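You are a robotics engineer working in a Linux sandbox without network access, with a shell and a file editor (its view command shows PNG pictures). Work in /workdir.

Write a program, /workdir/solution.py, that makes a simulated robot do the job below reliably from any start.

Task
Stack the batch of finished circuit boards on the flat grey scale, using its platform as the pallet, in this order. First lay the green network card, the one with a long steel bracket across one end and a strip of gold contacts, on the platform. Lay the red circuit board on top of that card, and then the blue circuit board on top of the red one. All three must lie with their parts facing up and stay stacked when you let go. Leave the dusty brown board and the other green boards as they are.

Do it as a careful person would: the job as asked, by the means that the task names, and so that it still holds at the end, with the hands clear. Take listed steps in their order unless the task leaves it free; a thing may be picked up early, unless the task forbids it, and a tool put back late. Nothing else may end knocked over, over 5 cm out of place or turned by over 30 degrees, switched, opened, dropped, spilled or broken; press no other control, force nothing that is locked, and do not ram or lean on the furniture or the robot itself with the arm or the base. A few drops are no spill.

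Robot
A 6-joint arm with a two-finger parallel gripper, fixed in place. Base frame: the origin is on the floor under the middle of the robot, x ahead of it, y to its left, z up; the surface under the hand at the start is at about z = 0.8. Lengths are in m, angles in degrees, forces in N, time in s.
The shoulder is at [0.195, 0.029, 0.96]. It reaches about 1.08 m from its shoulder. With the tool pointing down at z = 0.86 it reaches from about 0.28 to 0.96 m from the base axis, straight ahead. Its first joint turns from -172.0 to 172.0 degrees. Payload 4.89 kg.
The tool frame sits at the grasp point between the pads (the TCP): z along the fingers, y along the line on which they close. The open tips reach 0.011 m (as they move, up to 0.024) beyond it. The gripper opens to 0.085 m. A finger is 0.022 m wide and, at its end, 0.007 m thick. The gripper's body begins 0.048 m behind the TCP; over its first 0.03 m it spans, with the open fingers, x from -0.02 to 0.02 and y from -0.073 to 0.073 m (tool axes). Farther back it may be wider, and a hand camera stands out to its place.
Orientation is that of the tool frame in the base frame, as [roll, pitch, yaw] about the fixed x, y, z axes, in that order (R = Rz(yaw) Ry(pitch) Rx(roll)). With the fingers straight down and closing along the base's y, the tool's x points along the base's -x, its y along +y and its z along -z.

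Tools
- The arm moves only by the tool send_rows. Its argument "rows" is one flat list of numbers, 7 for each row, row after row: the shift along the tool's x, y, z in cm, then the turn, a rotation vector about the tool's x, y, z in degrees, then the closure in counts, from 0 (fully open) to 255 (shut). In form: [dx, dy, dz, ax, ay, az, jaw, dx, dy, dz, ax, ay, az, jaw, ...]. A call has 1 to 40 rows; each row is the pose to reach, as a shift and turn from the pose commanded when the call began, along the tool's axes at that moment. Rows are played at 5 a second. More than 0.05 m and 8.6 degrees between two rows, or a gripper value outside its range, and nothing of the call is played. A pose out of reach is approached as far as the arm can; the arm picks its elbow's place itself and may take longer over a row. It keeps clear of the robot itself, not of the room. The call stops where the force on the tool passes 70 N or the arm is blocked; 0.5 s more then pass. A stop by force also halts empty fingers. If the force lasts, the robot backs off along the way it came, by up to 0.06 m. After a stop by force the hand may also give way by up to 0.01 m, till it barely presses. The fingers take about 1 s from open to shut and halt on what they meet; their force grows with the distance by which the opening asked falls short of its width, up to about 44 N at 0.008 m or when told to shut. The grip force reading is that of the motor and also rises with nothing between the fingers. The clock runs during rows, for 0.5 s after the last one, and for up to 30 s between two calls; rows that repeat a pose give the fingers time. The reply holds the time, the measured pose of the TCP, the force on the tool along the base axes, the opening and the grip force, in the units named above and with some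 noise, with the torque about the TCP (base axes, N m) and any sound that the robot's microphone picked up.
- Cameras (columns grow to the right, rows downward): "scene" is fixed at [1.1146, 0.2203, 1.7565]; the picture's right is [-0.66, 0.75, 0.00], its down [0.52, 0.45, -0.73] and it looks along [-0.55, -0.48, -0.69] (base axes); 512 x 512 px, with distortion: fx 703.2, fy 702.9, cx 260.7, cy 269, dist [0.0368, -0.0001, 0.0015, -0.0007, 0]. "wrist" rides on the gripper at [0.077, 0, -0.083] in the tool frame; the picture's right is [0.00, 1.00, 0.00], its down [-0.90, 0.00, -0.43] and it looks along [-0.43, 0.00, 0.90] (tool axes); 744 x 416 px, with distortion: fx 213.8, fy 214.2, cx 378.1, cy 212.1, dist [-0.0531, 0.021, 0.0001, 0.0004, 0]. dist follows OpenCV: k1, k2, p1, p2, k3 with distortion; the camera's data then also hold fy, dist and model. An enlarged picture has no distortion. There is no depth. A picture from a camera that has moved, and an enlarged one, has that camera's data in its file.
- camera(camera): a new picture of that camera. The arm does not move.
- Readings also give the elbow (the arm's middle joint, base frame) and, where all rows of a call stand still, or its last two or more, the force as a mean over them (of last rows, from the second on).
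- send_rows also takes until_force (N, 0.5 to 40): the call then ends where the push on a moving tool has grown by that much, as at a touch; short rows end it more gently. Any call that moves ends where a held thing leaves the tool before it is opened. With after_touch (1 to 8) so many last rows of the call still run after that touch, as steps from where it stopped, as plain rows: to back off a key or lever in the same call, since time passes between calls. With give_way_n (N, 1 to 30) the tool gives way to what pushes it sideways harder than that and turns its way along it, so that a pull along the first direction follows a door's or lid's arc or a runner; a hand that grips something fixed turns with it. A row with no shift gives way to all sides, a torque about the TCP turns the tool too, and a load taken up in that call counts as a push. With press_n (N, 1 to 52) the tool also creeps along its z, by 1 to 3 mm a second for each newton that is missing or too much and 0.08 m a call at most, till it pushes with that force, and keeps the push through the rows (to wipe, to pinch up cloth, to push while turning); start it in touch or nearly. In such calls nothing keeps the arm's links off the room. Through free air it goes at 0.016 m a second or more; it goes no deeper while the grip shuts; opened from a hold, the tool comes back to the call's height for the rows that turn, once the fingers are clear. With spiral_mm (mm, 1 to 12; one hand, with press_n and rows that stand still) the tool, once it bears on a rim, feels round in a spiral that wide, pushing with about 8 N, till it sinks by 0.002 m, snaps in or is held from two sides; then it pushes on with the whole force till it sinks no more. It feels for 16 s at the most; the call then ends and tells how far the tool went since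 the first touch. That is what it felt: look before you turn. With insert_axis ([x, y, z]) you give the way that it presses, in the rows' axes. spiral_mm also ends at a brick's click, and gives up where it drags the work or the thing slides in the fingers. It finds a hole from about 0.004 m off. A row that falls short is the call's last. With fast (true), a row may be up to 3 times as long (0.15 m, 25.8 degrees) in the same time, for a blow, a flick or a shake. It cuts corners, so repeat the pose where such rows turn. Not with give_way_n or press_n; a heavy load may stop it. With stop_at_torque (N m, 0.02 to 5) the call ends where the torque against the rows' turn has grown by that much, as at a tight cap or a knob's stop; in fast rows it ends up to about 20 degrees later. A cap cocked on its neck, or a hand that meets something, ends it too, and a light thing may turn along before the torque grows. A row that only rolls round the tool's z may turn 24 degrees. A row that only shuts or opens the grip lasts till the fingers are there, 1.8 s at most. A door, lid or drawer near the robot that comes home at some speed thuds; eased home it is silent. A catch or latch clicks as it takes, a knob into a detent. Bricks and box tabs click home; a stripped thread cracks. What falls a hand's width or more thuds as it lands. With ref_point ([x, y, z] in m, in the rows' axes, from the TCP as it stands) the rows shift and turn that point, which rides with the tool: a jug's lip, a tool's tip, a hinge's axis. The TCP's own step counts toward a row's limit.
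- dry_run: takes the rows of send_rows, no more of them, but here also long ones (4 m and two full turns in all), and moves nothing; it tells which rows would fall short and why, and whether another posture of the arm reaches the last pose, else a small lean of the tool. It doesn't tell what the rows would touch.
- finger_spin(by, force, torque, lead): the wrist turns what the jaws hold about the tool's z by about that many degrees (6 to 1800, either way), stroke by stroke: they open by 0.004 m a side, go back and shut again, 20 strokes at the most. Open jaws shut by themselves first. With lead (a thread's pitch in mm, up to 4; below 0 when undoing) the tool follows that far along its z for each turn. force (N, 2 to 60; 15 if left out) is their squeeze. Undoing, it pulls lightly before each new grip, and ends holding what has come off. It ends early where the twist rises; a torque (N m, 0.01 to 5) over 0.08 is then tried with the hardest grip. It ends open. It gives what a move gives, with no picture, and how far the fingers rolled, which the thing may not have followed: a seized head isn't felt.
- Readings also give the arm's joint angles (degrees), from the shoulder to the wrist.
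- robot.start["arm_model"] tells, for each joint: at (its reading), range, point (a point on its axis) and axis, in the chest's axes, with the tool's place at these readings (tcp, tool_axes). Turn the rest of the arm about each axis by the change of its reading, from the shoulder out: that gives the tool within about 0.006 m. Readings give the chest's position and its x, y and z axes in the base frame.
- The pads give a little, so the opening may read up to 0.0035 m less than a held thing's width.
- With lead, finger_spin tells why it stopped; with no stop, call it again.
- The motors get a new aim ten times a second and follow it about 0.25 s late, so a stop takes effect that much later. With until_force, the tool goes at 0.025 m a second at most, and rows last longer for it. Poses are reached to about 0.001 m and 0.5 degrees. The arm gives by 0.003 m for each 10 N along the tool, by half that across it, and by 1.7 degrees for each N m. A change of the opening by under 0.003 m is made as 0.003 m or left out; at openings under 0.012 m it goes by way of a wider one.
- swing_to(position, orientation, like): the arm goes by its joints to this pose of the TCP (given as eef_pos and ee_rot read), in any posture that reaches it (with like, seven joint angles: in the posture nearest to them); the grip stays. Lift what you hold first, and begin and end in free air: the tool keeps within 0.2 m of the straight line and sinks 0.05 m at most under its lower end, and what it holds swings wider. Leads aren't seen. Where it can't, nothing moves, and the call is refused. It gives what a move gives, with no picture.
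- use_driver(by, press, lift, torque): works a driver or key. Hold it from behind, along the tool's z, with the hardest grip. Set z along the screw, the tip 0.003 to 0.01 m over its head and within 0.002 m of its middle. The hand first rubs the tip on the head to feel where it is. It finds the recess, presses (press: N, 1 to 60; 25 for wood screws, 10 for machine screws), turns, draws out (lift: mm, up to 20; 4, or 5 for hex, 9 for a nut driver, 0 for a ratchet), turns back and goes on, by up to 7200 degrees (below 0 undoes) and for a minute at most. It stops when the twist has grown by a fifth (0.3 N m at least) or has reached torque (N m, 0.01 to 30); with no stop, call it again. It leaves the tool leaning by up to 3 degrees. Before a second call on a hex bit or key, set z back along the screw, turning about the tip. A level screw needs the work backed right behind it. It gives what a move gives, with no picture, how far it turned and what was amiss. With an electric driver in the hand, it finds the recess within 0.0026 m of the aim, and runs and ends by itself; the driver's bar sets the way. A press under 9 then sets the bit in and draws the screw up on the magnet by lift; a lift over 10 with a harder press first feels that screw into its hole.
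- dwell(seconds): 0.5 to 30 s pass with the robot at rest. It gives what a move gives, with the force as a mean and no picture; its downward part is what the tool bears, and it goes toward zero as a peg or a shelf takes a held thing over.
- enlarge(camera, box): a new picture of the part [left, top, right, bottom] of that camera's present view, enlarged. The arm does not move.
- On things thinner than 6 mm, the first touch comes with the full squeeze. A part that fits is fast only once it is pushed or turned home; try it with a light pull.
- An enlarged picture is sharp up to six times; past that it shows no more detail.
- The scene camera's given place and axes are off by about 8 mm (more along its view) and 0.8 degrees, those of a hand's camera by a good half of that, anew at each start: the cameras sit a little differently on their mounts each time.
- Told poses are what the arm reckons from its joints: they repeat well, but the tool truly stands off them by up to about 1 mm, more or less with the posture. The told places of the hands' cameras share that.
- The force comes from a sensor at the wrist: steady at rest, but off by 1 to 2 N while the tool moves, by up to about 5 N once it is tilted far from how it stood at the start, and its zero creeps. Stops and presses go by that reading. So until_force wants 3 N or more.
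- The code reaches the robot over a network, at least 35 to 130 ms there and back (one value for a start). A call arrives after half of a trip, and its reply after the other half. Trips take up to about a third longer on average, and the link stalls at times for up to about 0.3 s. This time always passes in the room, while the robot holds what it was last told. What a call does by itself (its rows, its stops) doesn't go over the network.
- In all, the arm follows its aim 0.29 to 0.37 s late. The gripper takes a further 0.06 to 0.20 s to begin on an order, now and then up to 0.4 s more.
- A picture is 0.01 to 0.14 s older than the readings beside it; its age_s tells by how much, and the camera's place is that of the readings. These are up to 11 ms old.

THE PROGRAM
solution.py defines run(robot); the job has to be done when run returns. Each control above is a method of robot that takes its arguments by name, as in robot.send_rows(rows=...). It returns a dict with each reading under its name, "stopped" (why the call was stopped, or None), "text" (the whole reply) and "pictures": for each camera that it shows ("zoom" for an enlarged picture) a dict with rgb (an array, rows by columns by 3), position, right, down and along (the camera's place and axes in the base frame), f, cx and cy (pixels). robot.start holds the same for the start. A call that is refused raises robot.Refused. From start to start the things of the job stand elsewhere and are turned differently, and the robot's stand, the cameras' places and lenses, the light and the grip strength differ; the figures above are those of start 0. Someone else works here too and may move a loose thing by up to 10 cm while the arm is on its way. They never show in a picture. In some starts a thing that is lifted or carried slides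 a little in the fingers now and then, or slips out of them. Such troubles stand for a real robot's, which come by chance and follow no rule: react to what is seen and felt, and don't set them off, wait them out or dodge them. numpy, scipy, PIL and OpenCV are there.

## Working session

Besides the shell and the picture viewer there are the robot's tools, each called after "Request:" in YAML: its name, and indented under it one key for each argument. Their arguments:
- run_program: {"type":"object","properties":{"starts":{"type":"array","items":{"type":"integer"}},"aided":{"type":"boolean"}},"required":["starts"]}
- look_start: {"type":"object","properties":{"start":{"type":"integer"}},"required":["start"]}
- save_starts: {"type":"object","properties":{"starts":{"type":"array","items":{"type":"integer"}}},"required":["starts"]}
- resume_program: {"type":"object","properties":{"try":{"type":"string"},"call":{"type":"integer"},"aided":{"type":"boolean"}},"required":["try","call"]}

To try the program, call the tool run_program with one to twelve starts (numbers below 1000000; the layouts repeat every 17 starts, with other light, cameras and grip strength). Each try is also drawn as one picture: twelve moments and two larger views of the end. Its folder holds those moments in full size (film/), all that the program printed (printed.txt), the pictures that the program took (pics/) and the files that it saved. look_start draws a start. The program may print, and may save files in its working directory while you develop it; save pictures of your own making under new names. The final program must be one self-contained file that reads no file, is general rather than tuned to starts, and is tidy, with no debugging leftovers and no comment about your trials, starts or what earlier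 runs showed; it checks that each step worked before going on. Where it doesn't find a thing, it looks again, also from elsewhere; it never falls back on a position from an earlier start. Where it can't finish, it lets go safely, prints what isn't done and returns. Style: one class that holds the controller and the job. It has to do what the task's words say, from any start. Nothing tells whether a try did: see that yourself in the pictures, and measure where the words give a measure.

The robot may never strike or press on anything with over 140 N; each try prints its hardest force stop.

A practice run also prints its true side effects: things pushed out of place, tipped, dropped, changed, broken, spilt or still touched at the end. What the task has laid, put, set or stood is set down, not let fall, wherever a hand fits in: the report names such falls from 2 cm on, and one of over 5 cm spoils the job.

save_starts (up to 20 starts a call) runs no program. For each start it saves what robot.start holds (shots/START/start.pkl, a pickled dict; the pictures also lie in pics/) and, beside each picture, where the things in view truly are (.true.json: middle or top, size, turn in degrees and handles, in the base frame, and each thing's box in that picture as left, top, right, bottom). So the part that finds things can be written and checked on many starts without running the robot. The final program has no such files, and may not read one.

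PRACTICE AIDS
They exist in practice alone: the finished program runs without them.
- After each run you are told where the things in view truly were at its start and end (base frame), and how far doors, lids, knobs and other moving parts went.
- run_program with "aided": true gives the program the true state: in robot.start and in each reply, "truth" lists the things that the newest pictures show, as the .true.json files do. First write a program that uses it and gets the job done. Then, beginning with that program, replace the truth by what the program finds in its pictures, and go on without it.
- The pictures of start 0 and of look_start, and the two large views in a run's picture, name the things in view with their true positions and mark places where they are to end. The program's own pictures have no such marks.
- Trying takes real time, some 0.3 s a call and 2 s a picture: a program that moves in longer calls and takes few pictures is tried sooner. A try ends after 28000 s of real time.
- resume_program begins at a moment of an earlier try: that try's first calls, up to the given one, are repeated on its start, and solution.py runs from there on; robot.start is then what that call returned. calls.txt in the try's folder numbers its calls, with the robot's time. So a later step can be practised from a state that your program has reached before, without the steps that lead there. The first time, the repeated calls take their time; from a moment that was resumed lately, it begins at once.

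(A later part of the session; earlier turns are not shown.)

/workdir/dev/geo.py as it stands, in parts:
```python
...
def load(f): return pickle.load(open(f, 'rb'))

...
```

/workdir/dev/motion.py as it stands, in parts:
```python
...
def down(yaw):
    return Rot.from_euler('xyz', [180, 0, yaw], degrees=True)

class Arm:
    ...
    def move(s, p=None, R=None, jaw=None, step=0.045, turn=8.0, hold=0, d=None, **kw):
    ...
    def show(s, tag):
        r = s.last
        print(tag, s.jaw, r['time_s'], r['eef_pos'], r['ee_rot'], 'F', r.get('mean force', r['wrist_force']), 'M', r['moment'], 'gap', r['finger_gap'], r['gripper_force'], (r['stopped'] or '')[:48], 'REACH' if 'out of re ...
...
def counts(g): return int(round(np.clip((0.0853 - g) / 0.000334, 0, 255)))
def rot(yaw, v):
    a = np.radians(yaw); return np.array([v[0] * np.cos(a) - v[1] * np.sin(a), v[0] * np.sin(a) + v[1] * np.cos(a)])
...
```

View /tmp/v/a.png

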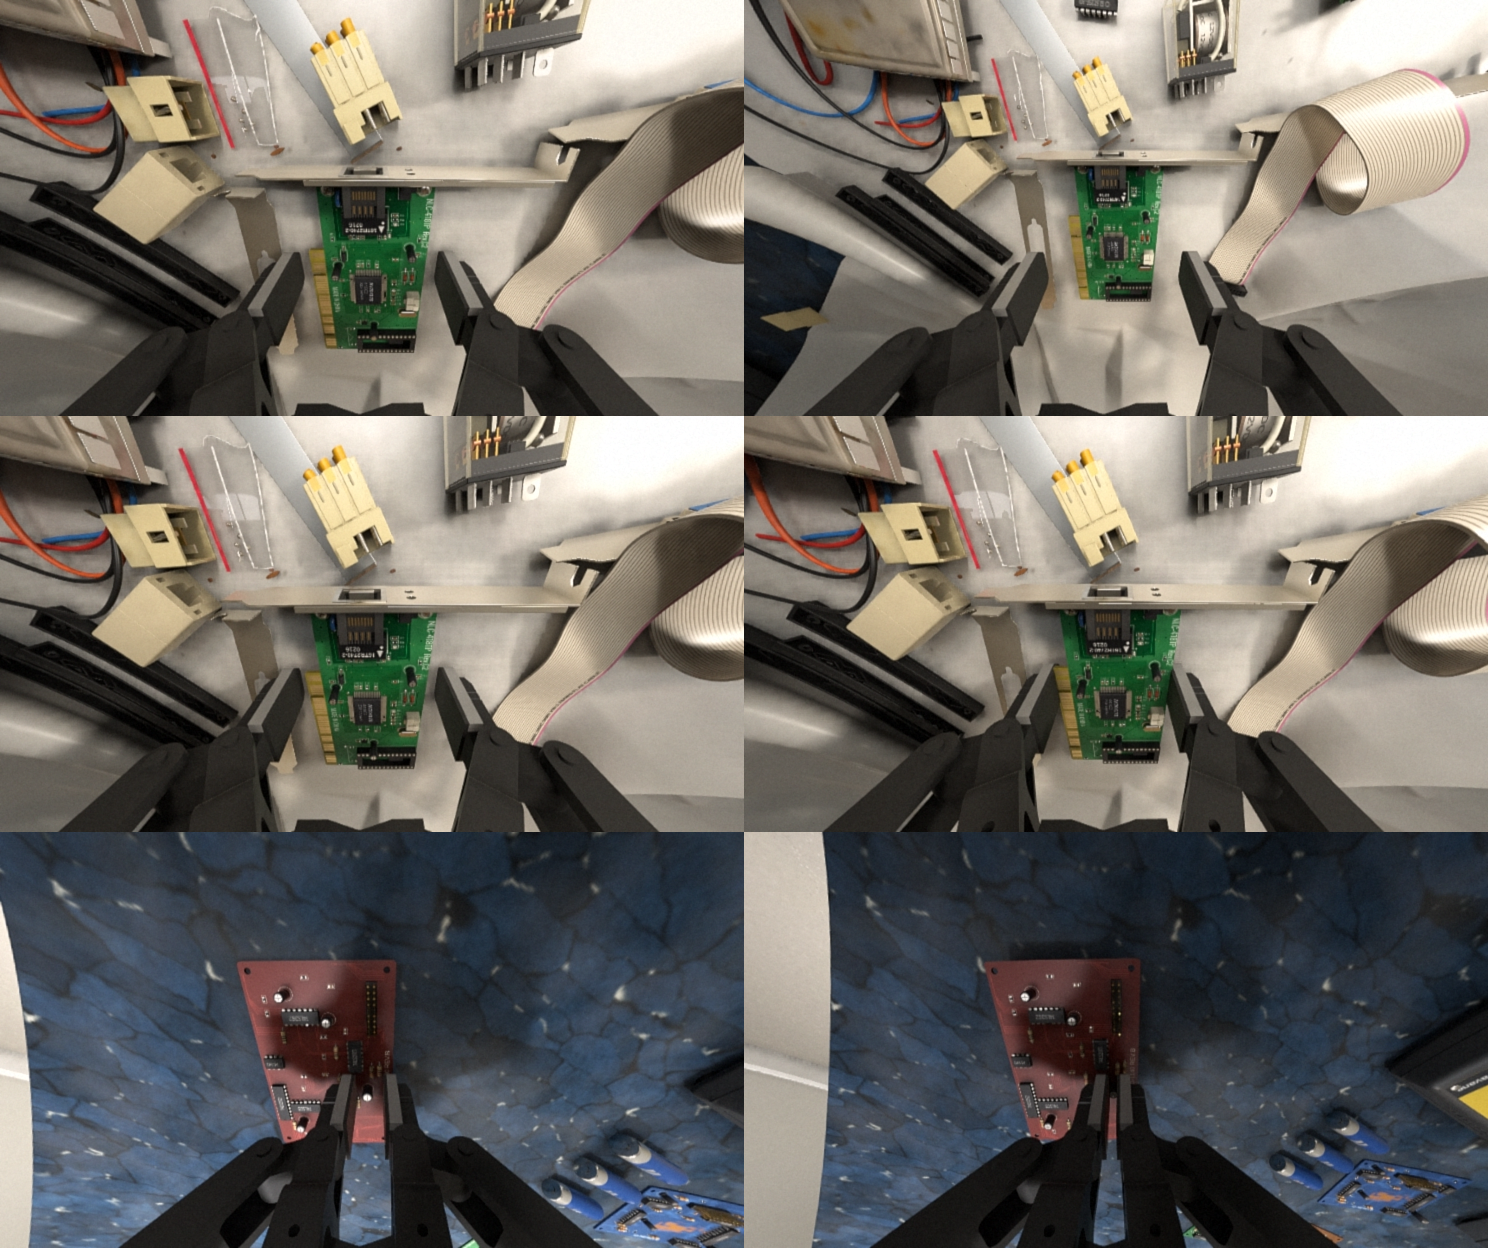

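```bash
cd /workdir; cat dev/motion.py > solution.py; cat >> solution.py <<'EOF'

def run(robot):
    a = Arm(robot); a.verbose = False
    out = []
    def shot(tag, cam='wrist'):
        r = robot.camera(camera=cam); out.append((tag, r['pictures'][cam], r['truth'], r['eef_pos'], r['ee_rot'])); return r
    def zoom(tag, box):
        r = robot.enlarge(camera='wrist', box=box); out.append((tag, r['pictures']['zoom'], r['truth'], r['eef_pos'], r['ee_rot']))
    a.move([*a.p[:2], 1.03], jaw=counts(0.016))
    T = {}
    for i, (az, rad, turn, z) in enumerate([(-68, .55, -40, 1.03), (-62, .80, 0, 1.03), (-45, .70, 45, 1.03), (-28, .80, 0, 1.03), (-25, .55, -45, 1.03), (-50, .55, 50, 0.93)]):
        a.move([*rot(az, [rad, 0]), z], down(az + 180 + turn), hold=2); a.show('s')
        r = shot('survey')
        T.update({t['name']: t for t in r['truth']})
    for n in ('parts scale', 'network card', 'blue circuit board', 'donor board'):
        c = np.array(T[n]['centre'][:2]); az = np.degrees(np.arctan2(c[1], c[0]))
        z = 0.96 if n == 'parts scale' else 0.90
        a.move([*(c + rot(az, [0.01, 0])), z], down(az + 180), hold=2); a.show(n)
        shot(n)
    pickle.dump(out, open('views.pkl', 'wb'))
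EOF
```

```text
(no output)
```

Request:
run_program:
  starts: [8,10,11,13,15,16]
  aided: true

```text
start 8: the program crashed; ended at 6 s after 3 calls; force stops 0; side effects: none; picture: runs/011_start8/film.png
truly, at the start (base frame, m): network card middle [0.82, -0.385, 0.811], turned -137.0 degrees; parts scale pan top [0.494, -0.239, 0.818], turned -135.0 degrees; donor board middle [0.252, -0.402, 0.805], turned -158.0 degrees; blue circuit board middle [0.607, -0.569, 0.805], turned 146.0 degrees; parts scale tare button middle [0.381, -0.204, 0.819], slid to -0.0 (shut 0.0, open 0.002); parts scale middle [0.481, -0.226, 0.809], turned -135.0 degrees; cell contact slider middle [0.453, -0.537, 0.839], slid to 0.0 (shut 0.0, open 0.007); cell tester load key middle [0.431, -0.585, 0.828], slid to -0.0 (shut 0.0, open 0.002); cell tester middle [0.456, -0.576, 0.821], turned -135.0 degrees; aa battery middle [0.377, -0.627, 0.807], turned -45.0 degrees; aa battery middle [0.358, -0.647, 0.807], turned -45.0 degrees; aa battery middle [0.338, -0.667, 0.807], turned -45.0 degrees; blue wire middle [0.643, -0.404, 0.804]; red wire middle [0.646, -0.388, 0.803]; black wire middle [0.65, -0.414, 0.808]; orange wire middle [0.652, -0.392, 0.805]
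truly, at the end (base frame, m): network card middle [0.82, -0.385, 0.811], turned -137.0 degrees; parts scale pan top [0.494, -0.239, 0.818], turned -135.0 degrees; donor board middle [0.252, -0.402, 0.805], turned -158.0 degrees; blue circuit board middle [0.607, -0.569, 0.805], turned 146.0 degrees; aa battery middle [0.358, -0.647, 0.807], turned -45.0 degrees; aa battery middle [0.338, -0.667, 0.807], turned -45.0 degrees; aa battery middle [0.377, -0.627, 0.807], turned -45.0 degrees; cell tester load key middle [0.431, -0.585, 0.828], slid to -0.0 (shut 0.0, open 0.002); cell contact slider middle [0.453, -0.537, 0.839], slid to 0.0 (shut 0.0, open 0.007); cell tester middle [0.456, -0.576, 0.821], turned -135.0 degrees; board with two cracked joints middle [0.279, -0.753, 0.805], turned -131.0 degrees; solder reel middle [0.184, -0.799, 0.812], turned -127.0 degrees; brass tip cleaner middle [0.136, -0.85, 0.81], turned -135.0 degrees; parts scale tare button middle [0.381, -0.204, 0.819], slid to -0.0 (shut 0.0, open 0.002); brown circuit board middle [0.354, -0.827, 0.805], turned -135.0 degrees; used cell box middle [0.543, -0.653, 0.821], turned -135.0 degrees
truly, parts that move: parts scale tare button slides from 0 (shut) to 2 (open) mm: -0 at the start, -0 to -0 on the way, -0 at the end; cell contact slider slides from 0 (shut) to 7 (open) mm: 0 at the start, 0 to 0 on the way, 0 at the end; cell tester load key slides from 0 (shut) to 2 (open) mm: -0 at the start, -0 to -0 on the way, -0 at the end
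Traceback (most recent call last):
  File "solution.py", line 80, in run
    r = shot('survey')
  File "solution.py", line 73, in shot
    r = robot.camera(camera=cam); out.append((tag, r['pictures'][cam], r['truth'], r['eef_pos'], r['ee_rot'])); return r
                                                                                   ~^^^^^^^^^^^
KeyError: 'eef_pos'

start 10: the program crashed; ended at 5 s after 3 calls; force stops 0; side effects: none; picture: runs/011_start10/film.png
truly, at the start (base frame, m): network card middle [0.855, -0.35, 0.811], turned -137.0 degrees; parts scale pan top [0.529, -0.204, 0.818], turned -135.0 degrees; donor board middle [0.156, -0.431, 0.805], turned -89.0 degrees; blue circuit board middle [0.452, -0.66, 0.805], turned 42.0 degrees; cell contact slider middle [0.489, -0.501, 0.839], slid to 0.0 (shut 0.0, open 0.007); aa battery middle [0.413, -0.592, 0.807], turned -45.0 degrees; aa battery middle [0.393, -0.612, 0.807], turned -45.0 degrees; cell tester load key middle [0.466, -0.549, 0.828], slid to -0.0 (shut 0.0, open 0.002); aa battery middle [0.373, -0.631, 0.807], turned -45.0 degrees; cell tester middle [0.491, -0.541, 0.821], turned -135.0 degrees; parts scale tare button middle [0.416, -0.169, 0.819], slid to -0.0 (shut 0.0, open 0.002); board with two cracked joints middle [0.315, -0.718, 0.805], turned -131.0 degrees; solder reel middle [0.219, -0.764, 0.812], turned -127.0 degrees; parts scale middle [0.516, -0.191, 0.809], turned -135.0 degrees
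truly, at the end (base frame, m): network card middle [0.855, -0.35, 0.811], turned -137.0 degrees; parts scale pan top [0.529, -0.204, 0.818], turned -135.0 degrees; donor board middle [0.156, -0.431, 0.805], turned -89.0 degrees; blue circuit board middle [0.452, -0.66, 0.805], turned 42.0 degrees; aa battery middle [0.373, -0.631, 0.807], turned -45.0 degrees; aa battery middle [0.393, -0.612, 0.807], turned -45.0 degrees; aa battery middle [0.413, -0.592, 0.807], turned -45.0 degrees; board with two cracked joints middle [0.315, -0.718, 0.805], turned -131.0 degrees; cell tester load key middle [0.466, -0.549, 0.828], slid to -0.0 (shut 0.0, open 0.002); solder reel middle [0.219, -0.764, 0.812], turned -127.0 degrees; cell contact slider middle [0.489, -0.501, 0.839], slid to 0.0 (shut 0.0, open 0.007); cell tester middle [0.491, -0.541, 0.821], turned -135.0 degrees; brass tip cleaner middle [0.171, -0.815, 0.81], turned -135.0 degrees; brown circuit board middle [0.389, -0.792, 0.805], turned -135.0 degrees; soldering iron middle [0.228, -0.868, 0.842], turned -135.0 degrees; iron stand middle [0.233, -0.863, 0.825], turned -135.0 degrees
truly, parts that move: cell contact slider slides from 0 (shut) to 7 (open) mm: 0 at the start, 0 to 0 on the way, 0 at the end; cell tester load key slides from 0 (shut) to 2 (open) mm: -0 at the start, -0 to -0 on the way, -0 at the end; parts scale tare button slides from 0 (shut) to 2 (open) mm: -0 at the start, -0 to -0 on the way, -0 at the end
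Traceback (most recent call last):
  File "solution.py", line 80, in run
    r = shot('survey')
  File "solution.py", line 73, in shot
    r = robot.camera(camera=cam); out.append((tag, r['pictures'][cam], r['truth'], r['eef_pos'], r['ee_rot'])); return r
                                                                                   ~^^^^^^^^^^^
KeyError: 'eef_pos'

start 11: the program crashed; ended at 5 s after 3 calls; force stops 0; side effects: none; picture: runs/011_start11/film.png
truly, at the start (base frame, m): network card middle [0.855, -0.42, 0.811], turned -137.0 degrees; parts scale pan top [0.529, -0.274, 0.818], turned -135.0 degrees; donor board middle [0.192, -0.606, 0.805], turned 113.0 degrees; blue circuit board middle [0.468, -0.731, 0.805], turned 137.0 degrees; parts scale tare button middle [0.417, -0.24, 0.819], slid to -0.0 (shut 0.0, open 0.002); parts scale middle [0.516, -0.262, 0.809], turned -135.0 degrees; cell contact slider middle [0.489, -0.572, 0.839], slid to 0.0 (shut 0.0, open 0.007); cell tester load key middle [0.466, -0.62, 0.828], slid to -0.0 (shut 0.0, open 0.002); cell tester middle [0.492, -0.612, 0.821], turned -135.0 degrees; red wire middle [0.682, -0.423, 0.803]; tin signal modulator middle [0.697, -0.403, 0.813], turned -143.0 degrees; blue wire middle [0.679, -0.439, 0.804]; orange wire middle [0.688, -0.428, 0.805]; black wire middle [0.685, -0.45, 0.808]; black wire middle [0.692, -0.44, 0.807]; aa battery middle [0.413, -0.662, 0.807], turned -45.0 degrees
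truly, at the end (base frame, m): network card middle [0.855, -0.42, 0.811], turned -137.0 degrees; parts scale pan top [0.529, -0.274, 0.818], turned -135.0 degrees; donor board middle [0.192, -0.606, 0.805], turned 113.0 degrees; blue circuit board middle [0.468, -0.731, 0.805], turned 137.0 degrees; aa battery middle [0.393, -0.682, 0.807], turned -45.0 degrees; aa battery middle [0.373, -0.702, 0.807], turned -45.0 degrees; aa battery middle [0.413, -0.662, 0.807], turned -45.0 degrees; cell contact slider middle [0.489, -0.572, 0.839], slid to 0.0 (shut 0.0, open 0.007); cell tester load key middle [0.466, -0.62, 0.828], slid to -0.0 (shut 0.0, open 0.002); cell tester middle [0.492, -0.612, 0.821], turned -135.0 degrees; board with two cracked joints middle [0.315, -0.788, 0.805], turned -131.0 degrees; solder reel middle [0.219, -0.834, 0.812], turned -127.0 degrees; parts scale tare button middle [0.417, -0.24, 0.819], slid to -0.0 (shut 0.0, open 0.002); brass tip cleaner middle [0.171, -0.885, 0.81], turned -135.0 degrees
truly, parts that move: parts scale tare button slides from 0 (shut) to 2 (open) mm: -0 at the start, -0 to -0 on the way, -0 at the end; cell contact slider slides from 0 (shut) to 7 (open) mm: 0 at the start, 0 to 0 on the way, 0 at the end; cell tester load key slides from 0 (shut) to 2 (open) mm: -0 at the start, -0 to -0 on the way, -0 at the end
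Traceback (most recent call last):
  File "solution.py", line 80, in run
    r = shot('survey')
  File "solution.py", line 73, in shot
    r = robot.camera(camera=cam); out.append((tag, r['pictures'][cam], r['truth'], r['eef_pos'], r['ee_rot'])); return r
                                                                                   ~^^^^^^^^^^^
KeyError: 'eef_pos'

start 13: the program crashed; ended at 5 s after 3 calls; force stops 0; side effects: none; picture: runs/011_start13/film.png
truly, at the start (base frame, m): network card middle [0.785, -0.42, 0.811], turned -137.0 degrees; parts scale pan top [0.458, -0.274, 0.818], turned -135.0 degrees; donor board middle [0.183, -0.493, 0.805], turned 113.0 degrees; blue circuit board middle [0.4, -0.774, 0.805], turned -135.0 degrees; parts scale tare button middle [0.346, -0.24, 0.819], slid to -0.0 (shut 0.0, open 0.002); aa battery middle [0.322, -0.682, 0.807], turned -45.0 degrees; aa battery middle [0.302, -0.702, 0.807], turned -45.0 degrees; aa battery middle [0.342, -0.662, 0.807], turned -45.0 degrees; cell contact slider middle [0.418, -0.572, 0.839], slid to 0.0 (shut 0.0, open 0.007); cell tester load key middle [0.395, -0.62, 0.828], slid to -0.0 (shut 0.0, open 0.002); cell tester middle [0.421, -0.612, 0.821], turned -135.0 degrees; board with two cracked joints middle [0.244, -0.788, 0.805], turned -131.0 degrees; solder reel middle [0.148, -0.834, 0.812], turned -127.0 degrees
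truly, at the end (base frame, m): network card middle [0.785, -0.42, 0.811], turned -137.0 degrees; parts scale pan top [0.458, -0.274, 0.818], turned -135.0 degrees; donor board middle [0.183, -0.493, 0.805], turned 113.0 degrees; blue circuit board middle [0.4, -0.774, 0.805], turned -135.0 degrees; cell contact slider middle [0.418, -0.572, 0.839], slid to 0.0 (shut 0.0, open 0.007); cell tester load key middle [0.395, -0.62, 0.828], slid to -0.0 (shut 0.0, open 0.002); aa battery middle [0.342, -0.662, 0.807], turned -45.0 degrees; aa battery middle [0.322, -0.682, 0.807], turned -45.0 degrees; aa battery middle [0.302, -0.702, 0.807], turned -45.0 degrees; cell tester middle [0.421, -0.612, 0.821], turned -135.0 degrees; board with two cracked joints middle [0.244, -0.788, 0.805], turned -131.0 degrees; parts scale tare button middle [0.346, -0.24, 0.819], slid to -0.0 (shut 0.0, open 0.002); solder reel middle [0.148, -0.834, 0.812], turned -127.0 degrees; parts scale middle [0.445, -0.262, 0.809], turned -135.0 degrees; used cell box middle [0.508, -0.689, 0.821], turned -135.0 degrees; brown circuit board middle [0.318, -0.863, 0.805], turned -135.0 degrees
truly, parts that move: parts scale tare button slides from 0 (shut) to 2 (open) mm: -0 at the start, -0 to -0 on the way, -0 at the end; cell contact slider slides from 0 (shut) to 7 (open) mm: 0 at the start, 0 to 0 on the way, 0 at the end; cell tester load key slides from 0 (shut) to 2 (open) mm: -0 at the start, -0 to -0 on the way, -0 at the end
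Traceback (most recent call last):
  File "solution.py", line 80, in run
    r = shot('survey')
  File "solution.py", line 73, in shot
    r = robot.camera(camera=cam); out.append((tag, r['pictures'][cam], r['truth'], r['eef_pos'], r['ee_rot'])); return r
                                                                                   ~^^^^^^^^^^^
KeyError: 'eef_pos'

start 15: the program crashed; ended at 5 s after 3 calls; force stops 0; side effects: none; picture: runs/011_start15/film.png
truly, at the start (base frame, m): network card middle [0.82, -0.385, 0.811], turned -137.0 degrees; parts scale pan top [0.494, -0.239, 0.818], turned -135.0 degrees; donor board middle [0.166, -0.581, 0.805], turned 155.0 degrees; blue circuit board middle [0.42, -0.723, 0.805], turned 59.0 degrees; cell contact slider middle [0.453, -0.537, 0.839], slid to 0.0 (shut 0.0, open 0.007); cell tester load key middle [0.431, -0.585, 0.828], slid to -0.0 (shut 0.0, open 0.002); aa battery middle [0.377, -0.627, 0.807], turned -45.0 degrees; aa battery middle [0.358, -0.647, 0.807], turned -45.0 degrees; aa battery middle [0.338, -0.667, 0.807], turned -45.0 degrees; cell tester middle [0.456, -0.576, 0.821], turned -135.0 degrees; parts scale tare button middle [0.381, -0.204, 0.819], slid to -0.0 (shut 0.0, open 0.002); board with two cracked joints middle [0.279, -0.753, 0.805], turned -131.0 degrees; parts scale middle [0.481, -0.226, 0.809], turned -135.0 degrees; solder reel middle [0.184, -0.799, 0.812], turned -127.0 degrees
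truly, at the end (base frame, m): network card middle [0.82, -0.385, 0.811], turned -137.0 degrees; parts scale pan top [0.494, -0.239, 0.818], turned -135.0 degrees; donor board middle [0.166, -0.581, 0.805], turned 155.0 degrees; blue circuit board middle [0.42, -0.723, 0.805], turned 59.0 degrees; aa battery middle [0.358, -0.647, 0.807], turned -45.0 degrees; aa battery middle [0.338, -0.667, 0.807], turned -45.0 degrees; aa battery middle [0.377, -0.627, 0.807], turned -45.0 degrees; cell tester load key middle [0.431, -0.585, 0.828], slid to -0.0 (shut 0.0, open 0.002); cell contact slider middle [0.453, -0.537, 0.839], slid to 0.0 (shut 0.0, open 0.007); cell tester middle [0.456, -0.576, 0.821], turned -135.0 degrees; board with two cracked joints middle [0.279, -0.753, 0.805], turned -131.0 degrees; solder reel middle [0.184, -0.799, 0.812], turned -127.0 degrees; parts scale tare button middle [0.381, -0.204, 0.819], slid to -0.0 (shut 0.0, open 0.002); brass tip cleaner middle [0.136, -0.85, 0.81], turned -135.0 degrees; brown circuit board middle [0.354, -0.827, 0.805], turned -135.0 degrees; used cell box middle [0.543, -0.653, 0.821], turned -135.0 degrees
truly, parts that move: cell contact slider slides from 0 (shut) to 7 (open) mm: 0 at the start, 0 to 0 on the way, 0 at the end; cell tester load key slides from 0 (shut) to 2 (open) mm: -0 at the start, -0 to -0 on the way, -0 at the end; parts scale tare button slides from 0 (shut) to 2 (open) mm: -0 at the start, -0 to -0 on the way, -0 at the end
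Traceback (most recent call last):
  File "solution.py", line 80, in run
    r = shot('survey')
  File "solution.py", line 73, in shot
    r = robot.camera(camera=cam); out.append((tag, r['pictures'][cam], r['truth'], r['eef_pos'], r['ee_rot'])); return r
                                                                                   ~^^^^^^^^^^^
KeyError: 'eef_pos'

start 16: the program crashed; ended at 5 s after 3 calls; force stops 0; side effects: none; picture: runs/011_start16/film.png
truly, at the start (base frame, m): network card middle [0.82, -0.385, 0.811], turned -137.0 degrees; parts scale pan top [0.494, -0.239, 0.818], turned -135.0 degrees; donor board middle [0.384, -0.408, 0.805], turned 121.0 degrees; blue circuit board middle [0.412, -0.726, 0.805], turned -36.0 degrees; parts scale middle [0.481, -0.226, 0.809], turned -135.0 degrees; parts scale tare button middle [0.381, -0.204, 0.819], slid to -0.0 (shut 0.0, open 0.002); edge connector adapter middle [0.743, -0.246, 0.804], turned -140.0 degrees; 20-pin memory chip marked 006 middle [0.71, -0.285, 0.805], turned -147.0 degrees; jumper board middle [0.802, -0.212, 0.811], turned -118.0 degrees; 20-pin memory chip marked 005 middle [0.717, -0.293, 0.805], turned -157.0 degrees; 16-pin memory chip middle [0.724, -0.306, 0.805], turned -143.0 degrees; clear relay middle [0.771, -0.287, 0.812], turned -128.0 degrees; tin signal modulator middle [0.661, -0.368, 0.813], turned -143.0 degrees; slot cover middle [0.72, -0.336, 0.805], turned -104.0 degrees; nylon plug middle [0.752, -0.334, 0.808], turned -111.0 degrees; printer port bracket middle [0.852, -0.247, 0.813], turned -127.0 degrees
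truly, at the end (base frame, m): network card middle [0.82, -0.385, 0.811], turned -137.0 degrees; parts scale pan top [0.494, -0.239, 0.818], turned -135.0 degrees; donor board middle [0.384, -0.408, 0.805], turned 121.0 degrees; blue circuit board middle [0.412, -0.726, 0.805], turned -36.0 degrees; aa battery middle [0.358, -0.647, 0.807], turned -45.0 degrees; aa battery middle [0.338, -0.667, 0.807], turned -45.0 degrees; aa battery middle [0.377, -0.627, 0.807], turned -45.0 degrees; cell tester load key middle [0.431, -0.585, 0.828], slid to -0.0 (shut 0.0, open 0.002); cell contact slider middle [0.453, -0.537, 0.839], slid to 0.0 (shut 0.0, open 0.007); cell tester middle [0.456, -0.576, 0.821], turned -135.0 degrees; board with two cracked joints middle [0.279, -0.753, 0.805], turned -131.0 degrees; solder reel middle [0.184, -0.799, 0.812], turned -127.0 degrees; brass tip cleaner middle [0.136, -0.85, 0.81], turned -135.0 degrees; parts scale tare button middle [0.381, -0.204, 0.819], slid to -0.0 (shut 0.0, open 0.002); brown circuit board middle [0.354, -0.827, 0.805], turned -135.0 degrees; used cell box middle [0.543, -0.653, 0.821], turned -135.0 degrees
truly, parts that move: parts scale tare button slides from 0 (shut) to 2 (open) mm: -0 at the start, -0 to -0 on the way, -0 at the end; cell tester load key slides from 0 (shut) to 2 (open) mm: -0 at the start, -0 to -0 on the way, -0 at the end; cell contact slider slides from 0 (shut) to 7 (open) mm: 0 at the start, 0 to 0 on the way, 0 at the end
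Traceback (most recent call last):
  File "solution.py", line 80, in run
    r = shot('survey')
  File "solution.py", line 73, in shot
    r = robot.camera(camera=cam); out.append((tag, r['pictures'][cam], r['truth'], r['eef_pos'], r['ee_rot'])); return r
                                                                                   ~^^^^^^^^^^^
KeyError: 'eef_pos'
```

```bash
cd /workdir; sed -i "s/, r\['eef_pos'\], r\['ee_rot'\])); return r/, a.p, a.R)); return r/" solution.py; sed -i "s/T.update({t\['name'\]: t for t in r\['truth'\]})/T.update({t['name']: t for t in r['truth'] + robot.start['truth']})/" solution.py; grep -n "a.p, a.R" solution.py; rm -rf runs/011*
```

```text
73:        r = robot.camera(camera=cam); out.append((tag, r['pictures'][cam], r['truth'], a.p, a.R)); return r
```

Request:
run_program:
  starts: [8]
  aided: true

```text
start 8: the program ran to its end; ended at 30 s after 21 calls; force stops 0; side effects: none; picture: runs/012_start8/film.png
truly, at the start (base frame, m): network card middle [0.82, -0.385, 0.811], turned -137.0 degrees; parts scale pan top [0.494, -0.239, 0.818], turned -135.0 degrees; donor board middle [0.252, -0.402, 0.805], turned -158.0 degrees; blue circuit board middle [0.607, -0.569, 0.805], turned 146.0 degrees; parts scale tare button middle [0.381, -0.204, 0.819], slid to -0.0 (shut 0.0, open 0.002); parts scale middle [0.481, -0.226, 0.809], turned -135.0 degrees; cell contact slider middle [0.453, -0.537, 0.839], slid to 0.0 (shut 0.0, open 0.007); cell tester load key middle [0.431, -0.585, 0.828], slid to -0.0 (shut 0.0, open 0.002); cell tester middle [0.456, -0.576, 0.821], turned -135.0 degrees; aa battery middle [0.377, -0.627, 0.807], turned -45.0 degrees; aa battery middle [0.358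, -0.647, 0.807], turned -45.0 degrees; aa battery middle [0.338, -0.667, 0.807], turned -45.0 degrees; blue wire middle [0.643, -0.404, 0.804]; red wire middle [0.646, -0.388, 0.803]; black wire middle [0.65, -0.414, 0.808]; orange wire middle [0.652, -0.392, 0.805]
truly, at the end (base frame, m): network card middle [0.82, -0.385, 0.811], turned -137.0 degrees; parts scale pan top [0.494, -0.239, 0.818], turned -135.0 degrees; donor board middle [0.252, -0.402, 0.805], turned -158.0 degrees; blue circuit board middle [0.607, -0.569, 0.805], turned 146.0 degrees; cell contact slider middle [0.453, -0.537, 0.839], slid to 0.0 (shut 0.0, open 0.007); parts scale tare button middle [0.381, -0.204, 0.819], slid to -0.0 (shut 0.0, open 0.002); cell tester load key middle [0.431, -0.585, 0.828], slid to -0.0 (shut 0.0, open 0.002); aa battery middle [0.377, -0.627, 0.807], turned -45.0 degrees; cell tester middle [0.456, -0.576, 0.821], turned -135.0 degrees; aa battery middle [0.358, -0.647, 0.807], turned -45.0 degrees; aa battery middle [0.338, -0.667, 0.807], turned -45.0 degrees; parts scale middle [0.481, -0.226, 0.809], turned -135.0 degrees; board with two cracked joints middle [0.279, -0.753, 0.805], turned -131.0 degrees; used cell box middle [0.543, -0.653, 0.821], turned -135.0 degrees; blue wire middle [0.643, -0.404, 0.804]; red wire middle [0.646, -0.388, 0.803]
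truly, parts that move: parts scale tare button slides from 0 (shut) to 2 (open) mm: -0 at the start, -0 to -0 on the way, -0 at the end; cell contact slider slides from 0 (shut) to 7 (open) mm: 0 at the start, 0 to 0 on the way, 0 at the end; cell tester load key slides from 0 (shut) to 2 (open) mm: -0 at the start, -0 to -0 on the way, -0 at the end; board preheater power switch slides from 0 (shut) to 12 (open) mm: 0 at the start, 0 to 0 on the way, 0 at the end; sprung cell contact slides from 0 (shut) to 4 (open) mm: -0 at the start, -0 to -0 on the way, -0 at the end
```

Request:
run_program:
  starts: [11,13,15]
  aided: true

```text
start 11: the program ran to its end; ended at 31 s after 21 calls; force stops 0; side effects: none; picture: runs/013_start11/film.png
truly, at the start (base frame, m): network card middle [0.855, -0.42, 0.811], turned -137.0 degrees; parts scale pan top [0.529, -0.274, 0.818], turned -135.0 degrees; donor board middle [0.192, -0.606, 0.805], turned 113.0 degrees; blue circuit board middle [0.468, -0.731, 0.805], turned 137.0 degrees; parts scale tare button middle [0.417, -0.24, 0.819], slid to -0.0 (shut 0.0, open 0.002); parts scale middle [0.516, -0.262, 0.809], turned -135.0 degrees; cell contact slider middle [0.489, -0.572, 0.839], slid to 0.0 (shut 0.0, open 0.007); cell tester load key middle [0.466, -0.62, 0.828], slid to -0.0 (shut 0.0, open 0.002); cell tester middle [0.492, -0.612, 0.821], turned -135.0 degrees; red wire middle [0.682, -0.423, 0.803]; tin signal modulator middle [0.697, -0.403, 0.813], turned -143.0 degrees; blue wire middle [0.679, -0.439, 0.804]; orange wire middle [0.688, -0.428, 0.805]; black wire middle [0.685, -0.45, 0.808]; black wire middle [0.692, -0.44, 0.807]; aa battery middle [0.413,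 -0.662, 0.807], turned -45.0 degrees
truly, at the end (base frame, m): network card middle [0.855, -0.42, 0.811], turned -137.0 degrees; parts scale pan top [0.529, -0.274, 0.818], turned -135.0 degrees; donor board middle [0.192, -0.606, 0.805], turned 113.0 degrees; blue circuit board middle [0.468, -0.731, 0.805], turned 137.0 degrees; aa battery middle [0.373, -0.702, 0.807], turned -45.0 degrees; aa battery middle [0.393, -0.682, 0.807], turned -45.0 degrees; board with two cracked joints middle [0.315, -0.788, 0.805], turned -131.0 degrees; solder reel middle [0.219, -0.834, 0.812], turned -127.0 degrees; aa battery middle [0.413, -0.662, 0.807], turned -45.0 degrees; cell tester load key middle [0.466, -0.62, 0.828], slid to -0.0 (shut 0.0, open 0.002); brass tip cleaner middle [0.171, -0.885, 0.81], turned -135.0 degrees; cell contact slider middle [0.489, -0.572, 0.839], slid to 0.0 (shut 0.0, open 0.007); cell tester middle [0.492, -0.612, 0.821], turned -135.0 degrees; brown circuit board middle [0.389, -0.863, 0.805], turned -135.0 degrees; iron stand middle [0.234, -0.933, 0.825], turned -135.0 degrees; soldering iron middle [0.228, -0.939, 0.842], turned -135.0 degrees
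truly, parts that move: parts scale tare button slides from 0 (shut) to 2 (open) mm: -0 at the start, -0 to -0 on the way, -0 at the end; cell contact slider slides from 0 (shut) to 7 (open) mm: 0 at the start, 0 to 0 on the way, 0 at the end; cell tester load key slides from 0 (shut) to 2 (open) mm: -0 at the start, -0 to -0 on the way, -0 at the end; board preheater power switch slides from 0 (shut) to 12 (open) mm: 0 at the start, 0 to 0 on the way, 0 at the end; sprung cell contact slides from 0 (shut) to 4 (open) mm: -0 at the start, -0 to -0 on the way, -0 at the end; fume fan power switch slides from 0 (shut) to 12 (open) mm: 0 at the start, 0 to 0 on the way, 0 at the end

start 13: the program ran to its end; ended at 31 s after 21 calls; force stops 0; side effects: none; picture: runs/013_start13/film.png
truly, at the start (base frame, m): network card middle [0.785, -0.42, 0.811], turned -137.0 degrees; parts scale pan top [0.458, -0.274, 0.818], turned -135.0 degrees; donor board middle [0.183, -0.493, 0.805], turned 113.0 degrees; blue circuit board middle [0.4, -0.774, 0.805], turned -135.0 degrees; parts scale tare button middle [0.346, -0.24, 0.819], slid to -0.0 (shut 0.0, open 0.002); aa battery middle [0.322, -0.682, 0.807], turned -45.0 degrees; aa battery middle [0.302, -0.702, 0.807], turned -45.0 degrees; aa battery middle [0.342, -0.662, 0.807], turned -45.0 degrees; cell contact slider middle [0.418, -0.572, 0.839], slid to 0.0 (shut 0.0, open 0.007); cell tester load key middle [0.395, -0.62, 0.828], slid to -0.0 (shut 0.0, open 0.002); cell tester middle [0.421, -0.612, 0.821], turned -135.0 degrees; board with two cracked joints middle [0.244, -0.788, 0.805], turned -131.0 degrees; solder reel middle [0.148, -0.834, 0.812], turned -127.0 degrees
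truly, at the end (base frame, m): network card middle [0.785, -0.42, 0.811], turned -137.0 degrees; parts scale pan top [0.458, -0.274, 0.818], turned -135.0 degrees; donor board middle [0.183, -0.493, 0.805], turned 113.0 degrees; blue circuit board middle [0.4, -0.774, 0.805], turned -135.0 degrees; aa battery middle [0.342, -0.662, 0.807], turned -45.0 degrees; aa battery middle [0.322, -0.682, 0.807], turned -45.0 degrees; aa battery middle [0.302, -0.702, 0.807], turned -45.0 degrees; cell contact slider middle [0.418, -0.572, 0.839], slid to 0.0 (shut 0.0, open 0.007); cell tester load key middle [0.395, -0.62, 0.828], slid to -0.0 (shut 0.0, open 0.002); cell tester middle [0.421, -0.612, 0.821], turned -135.0 degrees; board with two cracked joints middle [0.244, -0.788, 0.805], turned -131.0 degrees; parts scale tare button middle [0.346, -0.24, 0.819], slid to -0.0 (shut 0.0, open 0.002); solder reel middle [0.148, -0.834, 0.812], turned -127.0 degrees; parts scale middle [0.445, -0.262, 0.809], turned -135.0 degrees; used cell box middle [0.508, -0.689, 0.821], turned -135.0 degrees; brown circuit board middle [0.318, -0.863, 0.805], turned -135.0 degrees
truly, parts that move: parts scale tare button slides from 0 (shut) to 2 (open) mm: -0 at the start, -0 to -0 on the way, -0 at the end; cell contact slider slides from 0 (shut) to 7 (open) mm: 0 at the start, 0 to 0 on the way, 0 at the end; cell tester load key slides from 0 (shut) to 2 (open) mm: -0 at the start, -0 to -0 on the way, -0 at the end; board preheater power switch slides from 0 (shut) to 12 (open) mm: 0 at the start, 0 to 0 on the way, 0 at the end; sprung cell contact slides from 0 (shut) to 4 (open) mm: -0 at the start, -0 to -0 on the way, -0 at the end; fan rotor turns from 0 (shut) to 360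 (open) degrees: -0 at the start, -0 to -0 on the way, -0 at the end

start 15: the program ran to its end; ended at 31 s after 21 calls; force stops 0; side effects: none; picture: runs/013_start15/film.png
truly, at the start (base frame, m): network card middle [0.82, -0.385, 0.811], turned -137.0 degrees; parts scale pan top [0.494, -0.239, 0.818], turned -135.0 degrees; donor board middle [0.166, -0.581, 0.805], turned 155.0 degrees; blue circuit board middle [0.42, -0.723, 0.805], turned 59.0 degrees; cell contact slider middle [0.453, -0.537, 0.839], slid to 0.0 (shut 0.0, open 0.007); cell tester load key middle [0.431, -0.585, 0.828], slid to -0.0 (shut 0.0, open 0.002); aa battery middle [0.377, -0.627, 0.807], turned -45.0 degrees; aa battery middle [0.358, -0.647, 0.807], turned -45.0 degrees; aa battery middle [0.338, -0.667, 0.807], turned -45.0 degrees; cell tester middle [0.456, -0.576, 0.821], turned -135.0 degrees; parts scale tare button middle [0.381, -0.204, 0.819], slid to -0.0 (shut 0.0, open 0.002); board with two cracked joints middle [0.279, -0.753, 0.805], turned -131.0 degrees; parts scale middle [0.481, -0.226, 0.809], turned -135.0 degrees; solder reel middle [0.184, -0.799, 0.812], turned -127.0 degrees
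truly, at the end (base frame, m): network card middle [0.82, -0.385, 0.811], turned -137.0 degrees; parts scale pan top [0.494, -0.239, 0.818], turned -135.0 degrees; donor board middle [0.166, -0.581, 0.805], turned 155.0 degrees; blue circuit board middle [0.42, -0.723, 0.805], turned 59.0 degrees; aa battery middle [0.338, -0.667, 0.807], turned -45.0 degrees; aa battery middle [0.358, -0.647, 0.807], turned -45.0 degrees; board with two cracked joints middle [0.279, -0.753, 0.805], turned -131.0 degrees; solder reel middle [0.184, -0.799, 0.812], turned -127.0 degrees; aa battery middle [0.377, -0.627, 0.807], turned -45.0 degrees; cell tester load key middle [0.431, -0.585, 0.828], slid to -0.0 (shut 0.0, open 0.002); brass tip cleaner middle [0.136, -0.85, 0.81], turned -135.0 degrees; cell contact slider middle [0.453, -0.537, 0.839], slid to 0.0 (shut 0.0, open 0.007); cell tester middle [0.456, -0.576, 0.821], turned -135.0 degrees; brown circuit board middle [0.354, -0.827, 0.805], turned -135.0 degrees; iron stand middle [0.198, -0.898, 0.825], turned -135.0 degrees; soldering iron middle [0.192, -0.904, 0.842], turned -135.0 degrees
truly, parts that move: cell contact slider slides from 0 (shut) to 7 (open) mm: 0 at the start, 0 to 0 on the way, 0 at the end; cell tester load key slides from 0 (shut) to 2 (open) mm: -0 at the start, -0 to -0 on the way, -0 at the end; parts scale tare button slides from 0 (shut) to 2 (open) mm: -0 at the start, -0 to -0 on the way, -0 at the end; board preheater power switch slides from 0 (shut) to 12 (open) mm: 0 at the start, 0 to 0 on the way, 0 at the end; sprung cell contact slides from 0 (shut) to 4 (open) mm: -0 at the start, -0 to -0 on the way, -0 at the end
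```

```bash
cd /workdir; cat runs/012_start8/log.txt | cut -c1-150; python -c "
import sys; sys.path.insert(0,'dev')
from geo import *
v=load('runs/012_start8/views.pkl')
ims=[x[1]['rgb'] for x in v]
cv2.imwrite('/tmp/v/a.png',np.vstack([np.hstack(ims[i*2:i*2+2]) for i in range(5)])[...,::-1])
"
```

```text
s 207 5.8 [0.2057, -0.5106, 1.0297] [180.0, -0.2, 72.0] F [0.71, -0.33, -0.25] M [0.02, 0.14, 0.01] gap 0.0165 0.1  
s 207 8.2 [0.3759, -0.7059, 1.0304] [-179.7, 0.4, 117.7] F [0.61, -0.2, 0.24] M [-0.05, 0.06, 0.01] gap 0.0165 0.0  
s 207 11.1 [0.4937, -0.4945, 1.0312] [179.7, 0.2, -179.8] F [0.65, -0.3, -0.37] M [0.1, 0.09, 0.02] gap 0.0165 0.0  
s 207 13.4 [0.7068, -0.3748, 1.0292] [-179.8, -0.3, 151.9] F [0.81, 0.06, -0.06] M [0.1, -0.03, 0.02] gap 0.0165 0.0  
s 207 15.8 [0.4975, -0.2338, 1.0291] [180.0, -0.1, 110.1] F [0.01, 0.4, -0.74] M [0.02, 0.08, 0.0] gap 0.0165 0.1  
s 207 18.9 [0.3538, -0.4215, 0.93] [179.8, 0.2, 179.9] F [0.6, -0.07, -0.27] M [-0.06, 0.09, 0.01] gap 0.0165 0.1  
parts scale 207 21.2 [0.4902, -0.2293, 0.9593] [-179.9, 0.3, 154.9] F [1.27, 0.04, 0.14] M [0.11, 0.08, 0.01] gap 0.0165 0.0  
network card 207 24.2 [0.8289, -0.3888, 0.8988] [-179.8, -0.3, 154.9] F [1.1, -0.45, 0.01] M [0.01, 0.16, 0.0] gap 0.0165 0.1  
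blue circuit board 207 26.9 [0.6142, -0.5759, 0.8994] [179.8, 0.0, 136.9] F [0.2, -0.75, -0.1] M [0.08, 0.12, 0.01] gap 0.0165 0.0  
donor board 207 29.8 [0.2578, -0.4106, 0.899] [179.8, 0.0, 122.2] F [-0.01, 0.06, -0.22] M [0.07, 0.14, 0.02] gap 0.0165 0.0  
```

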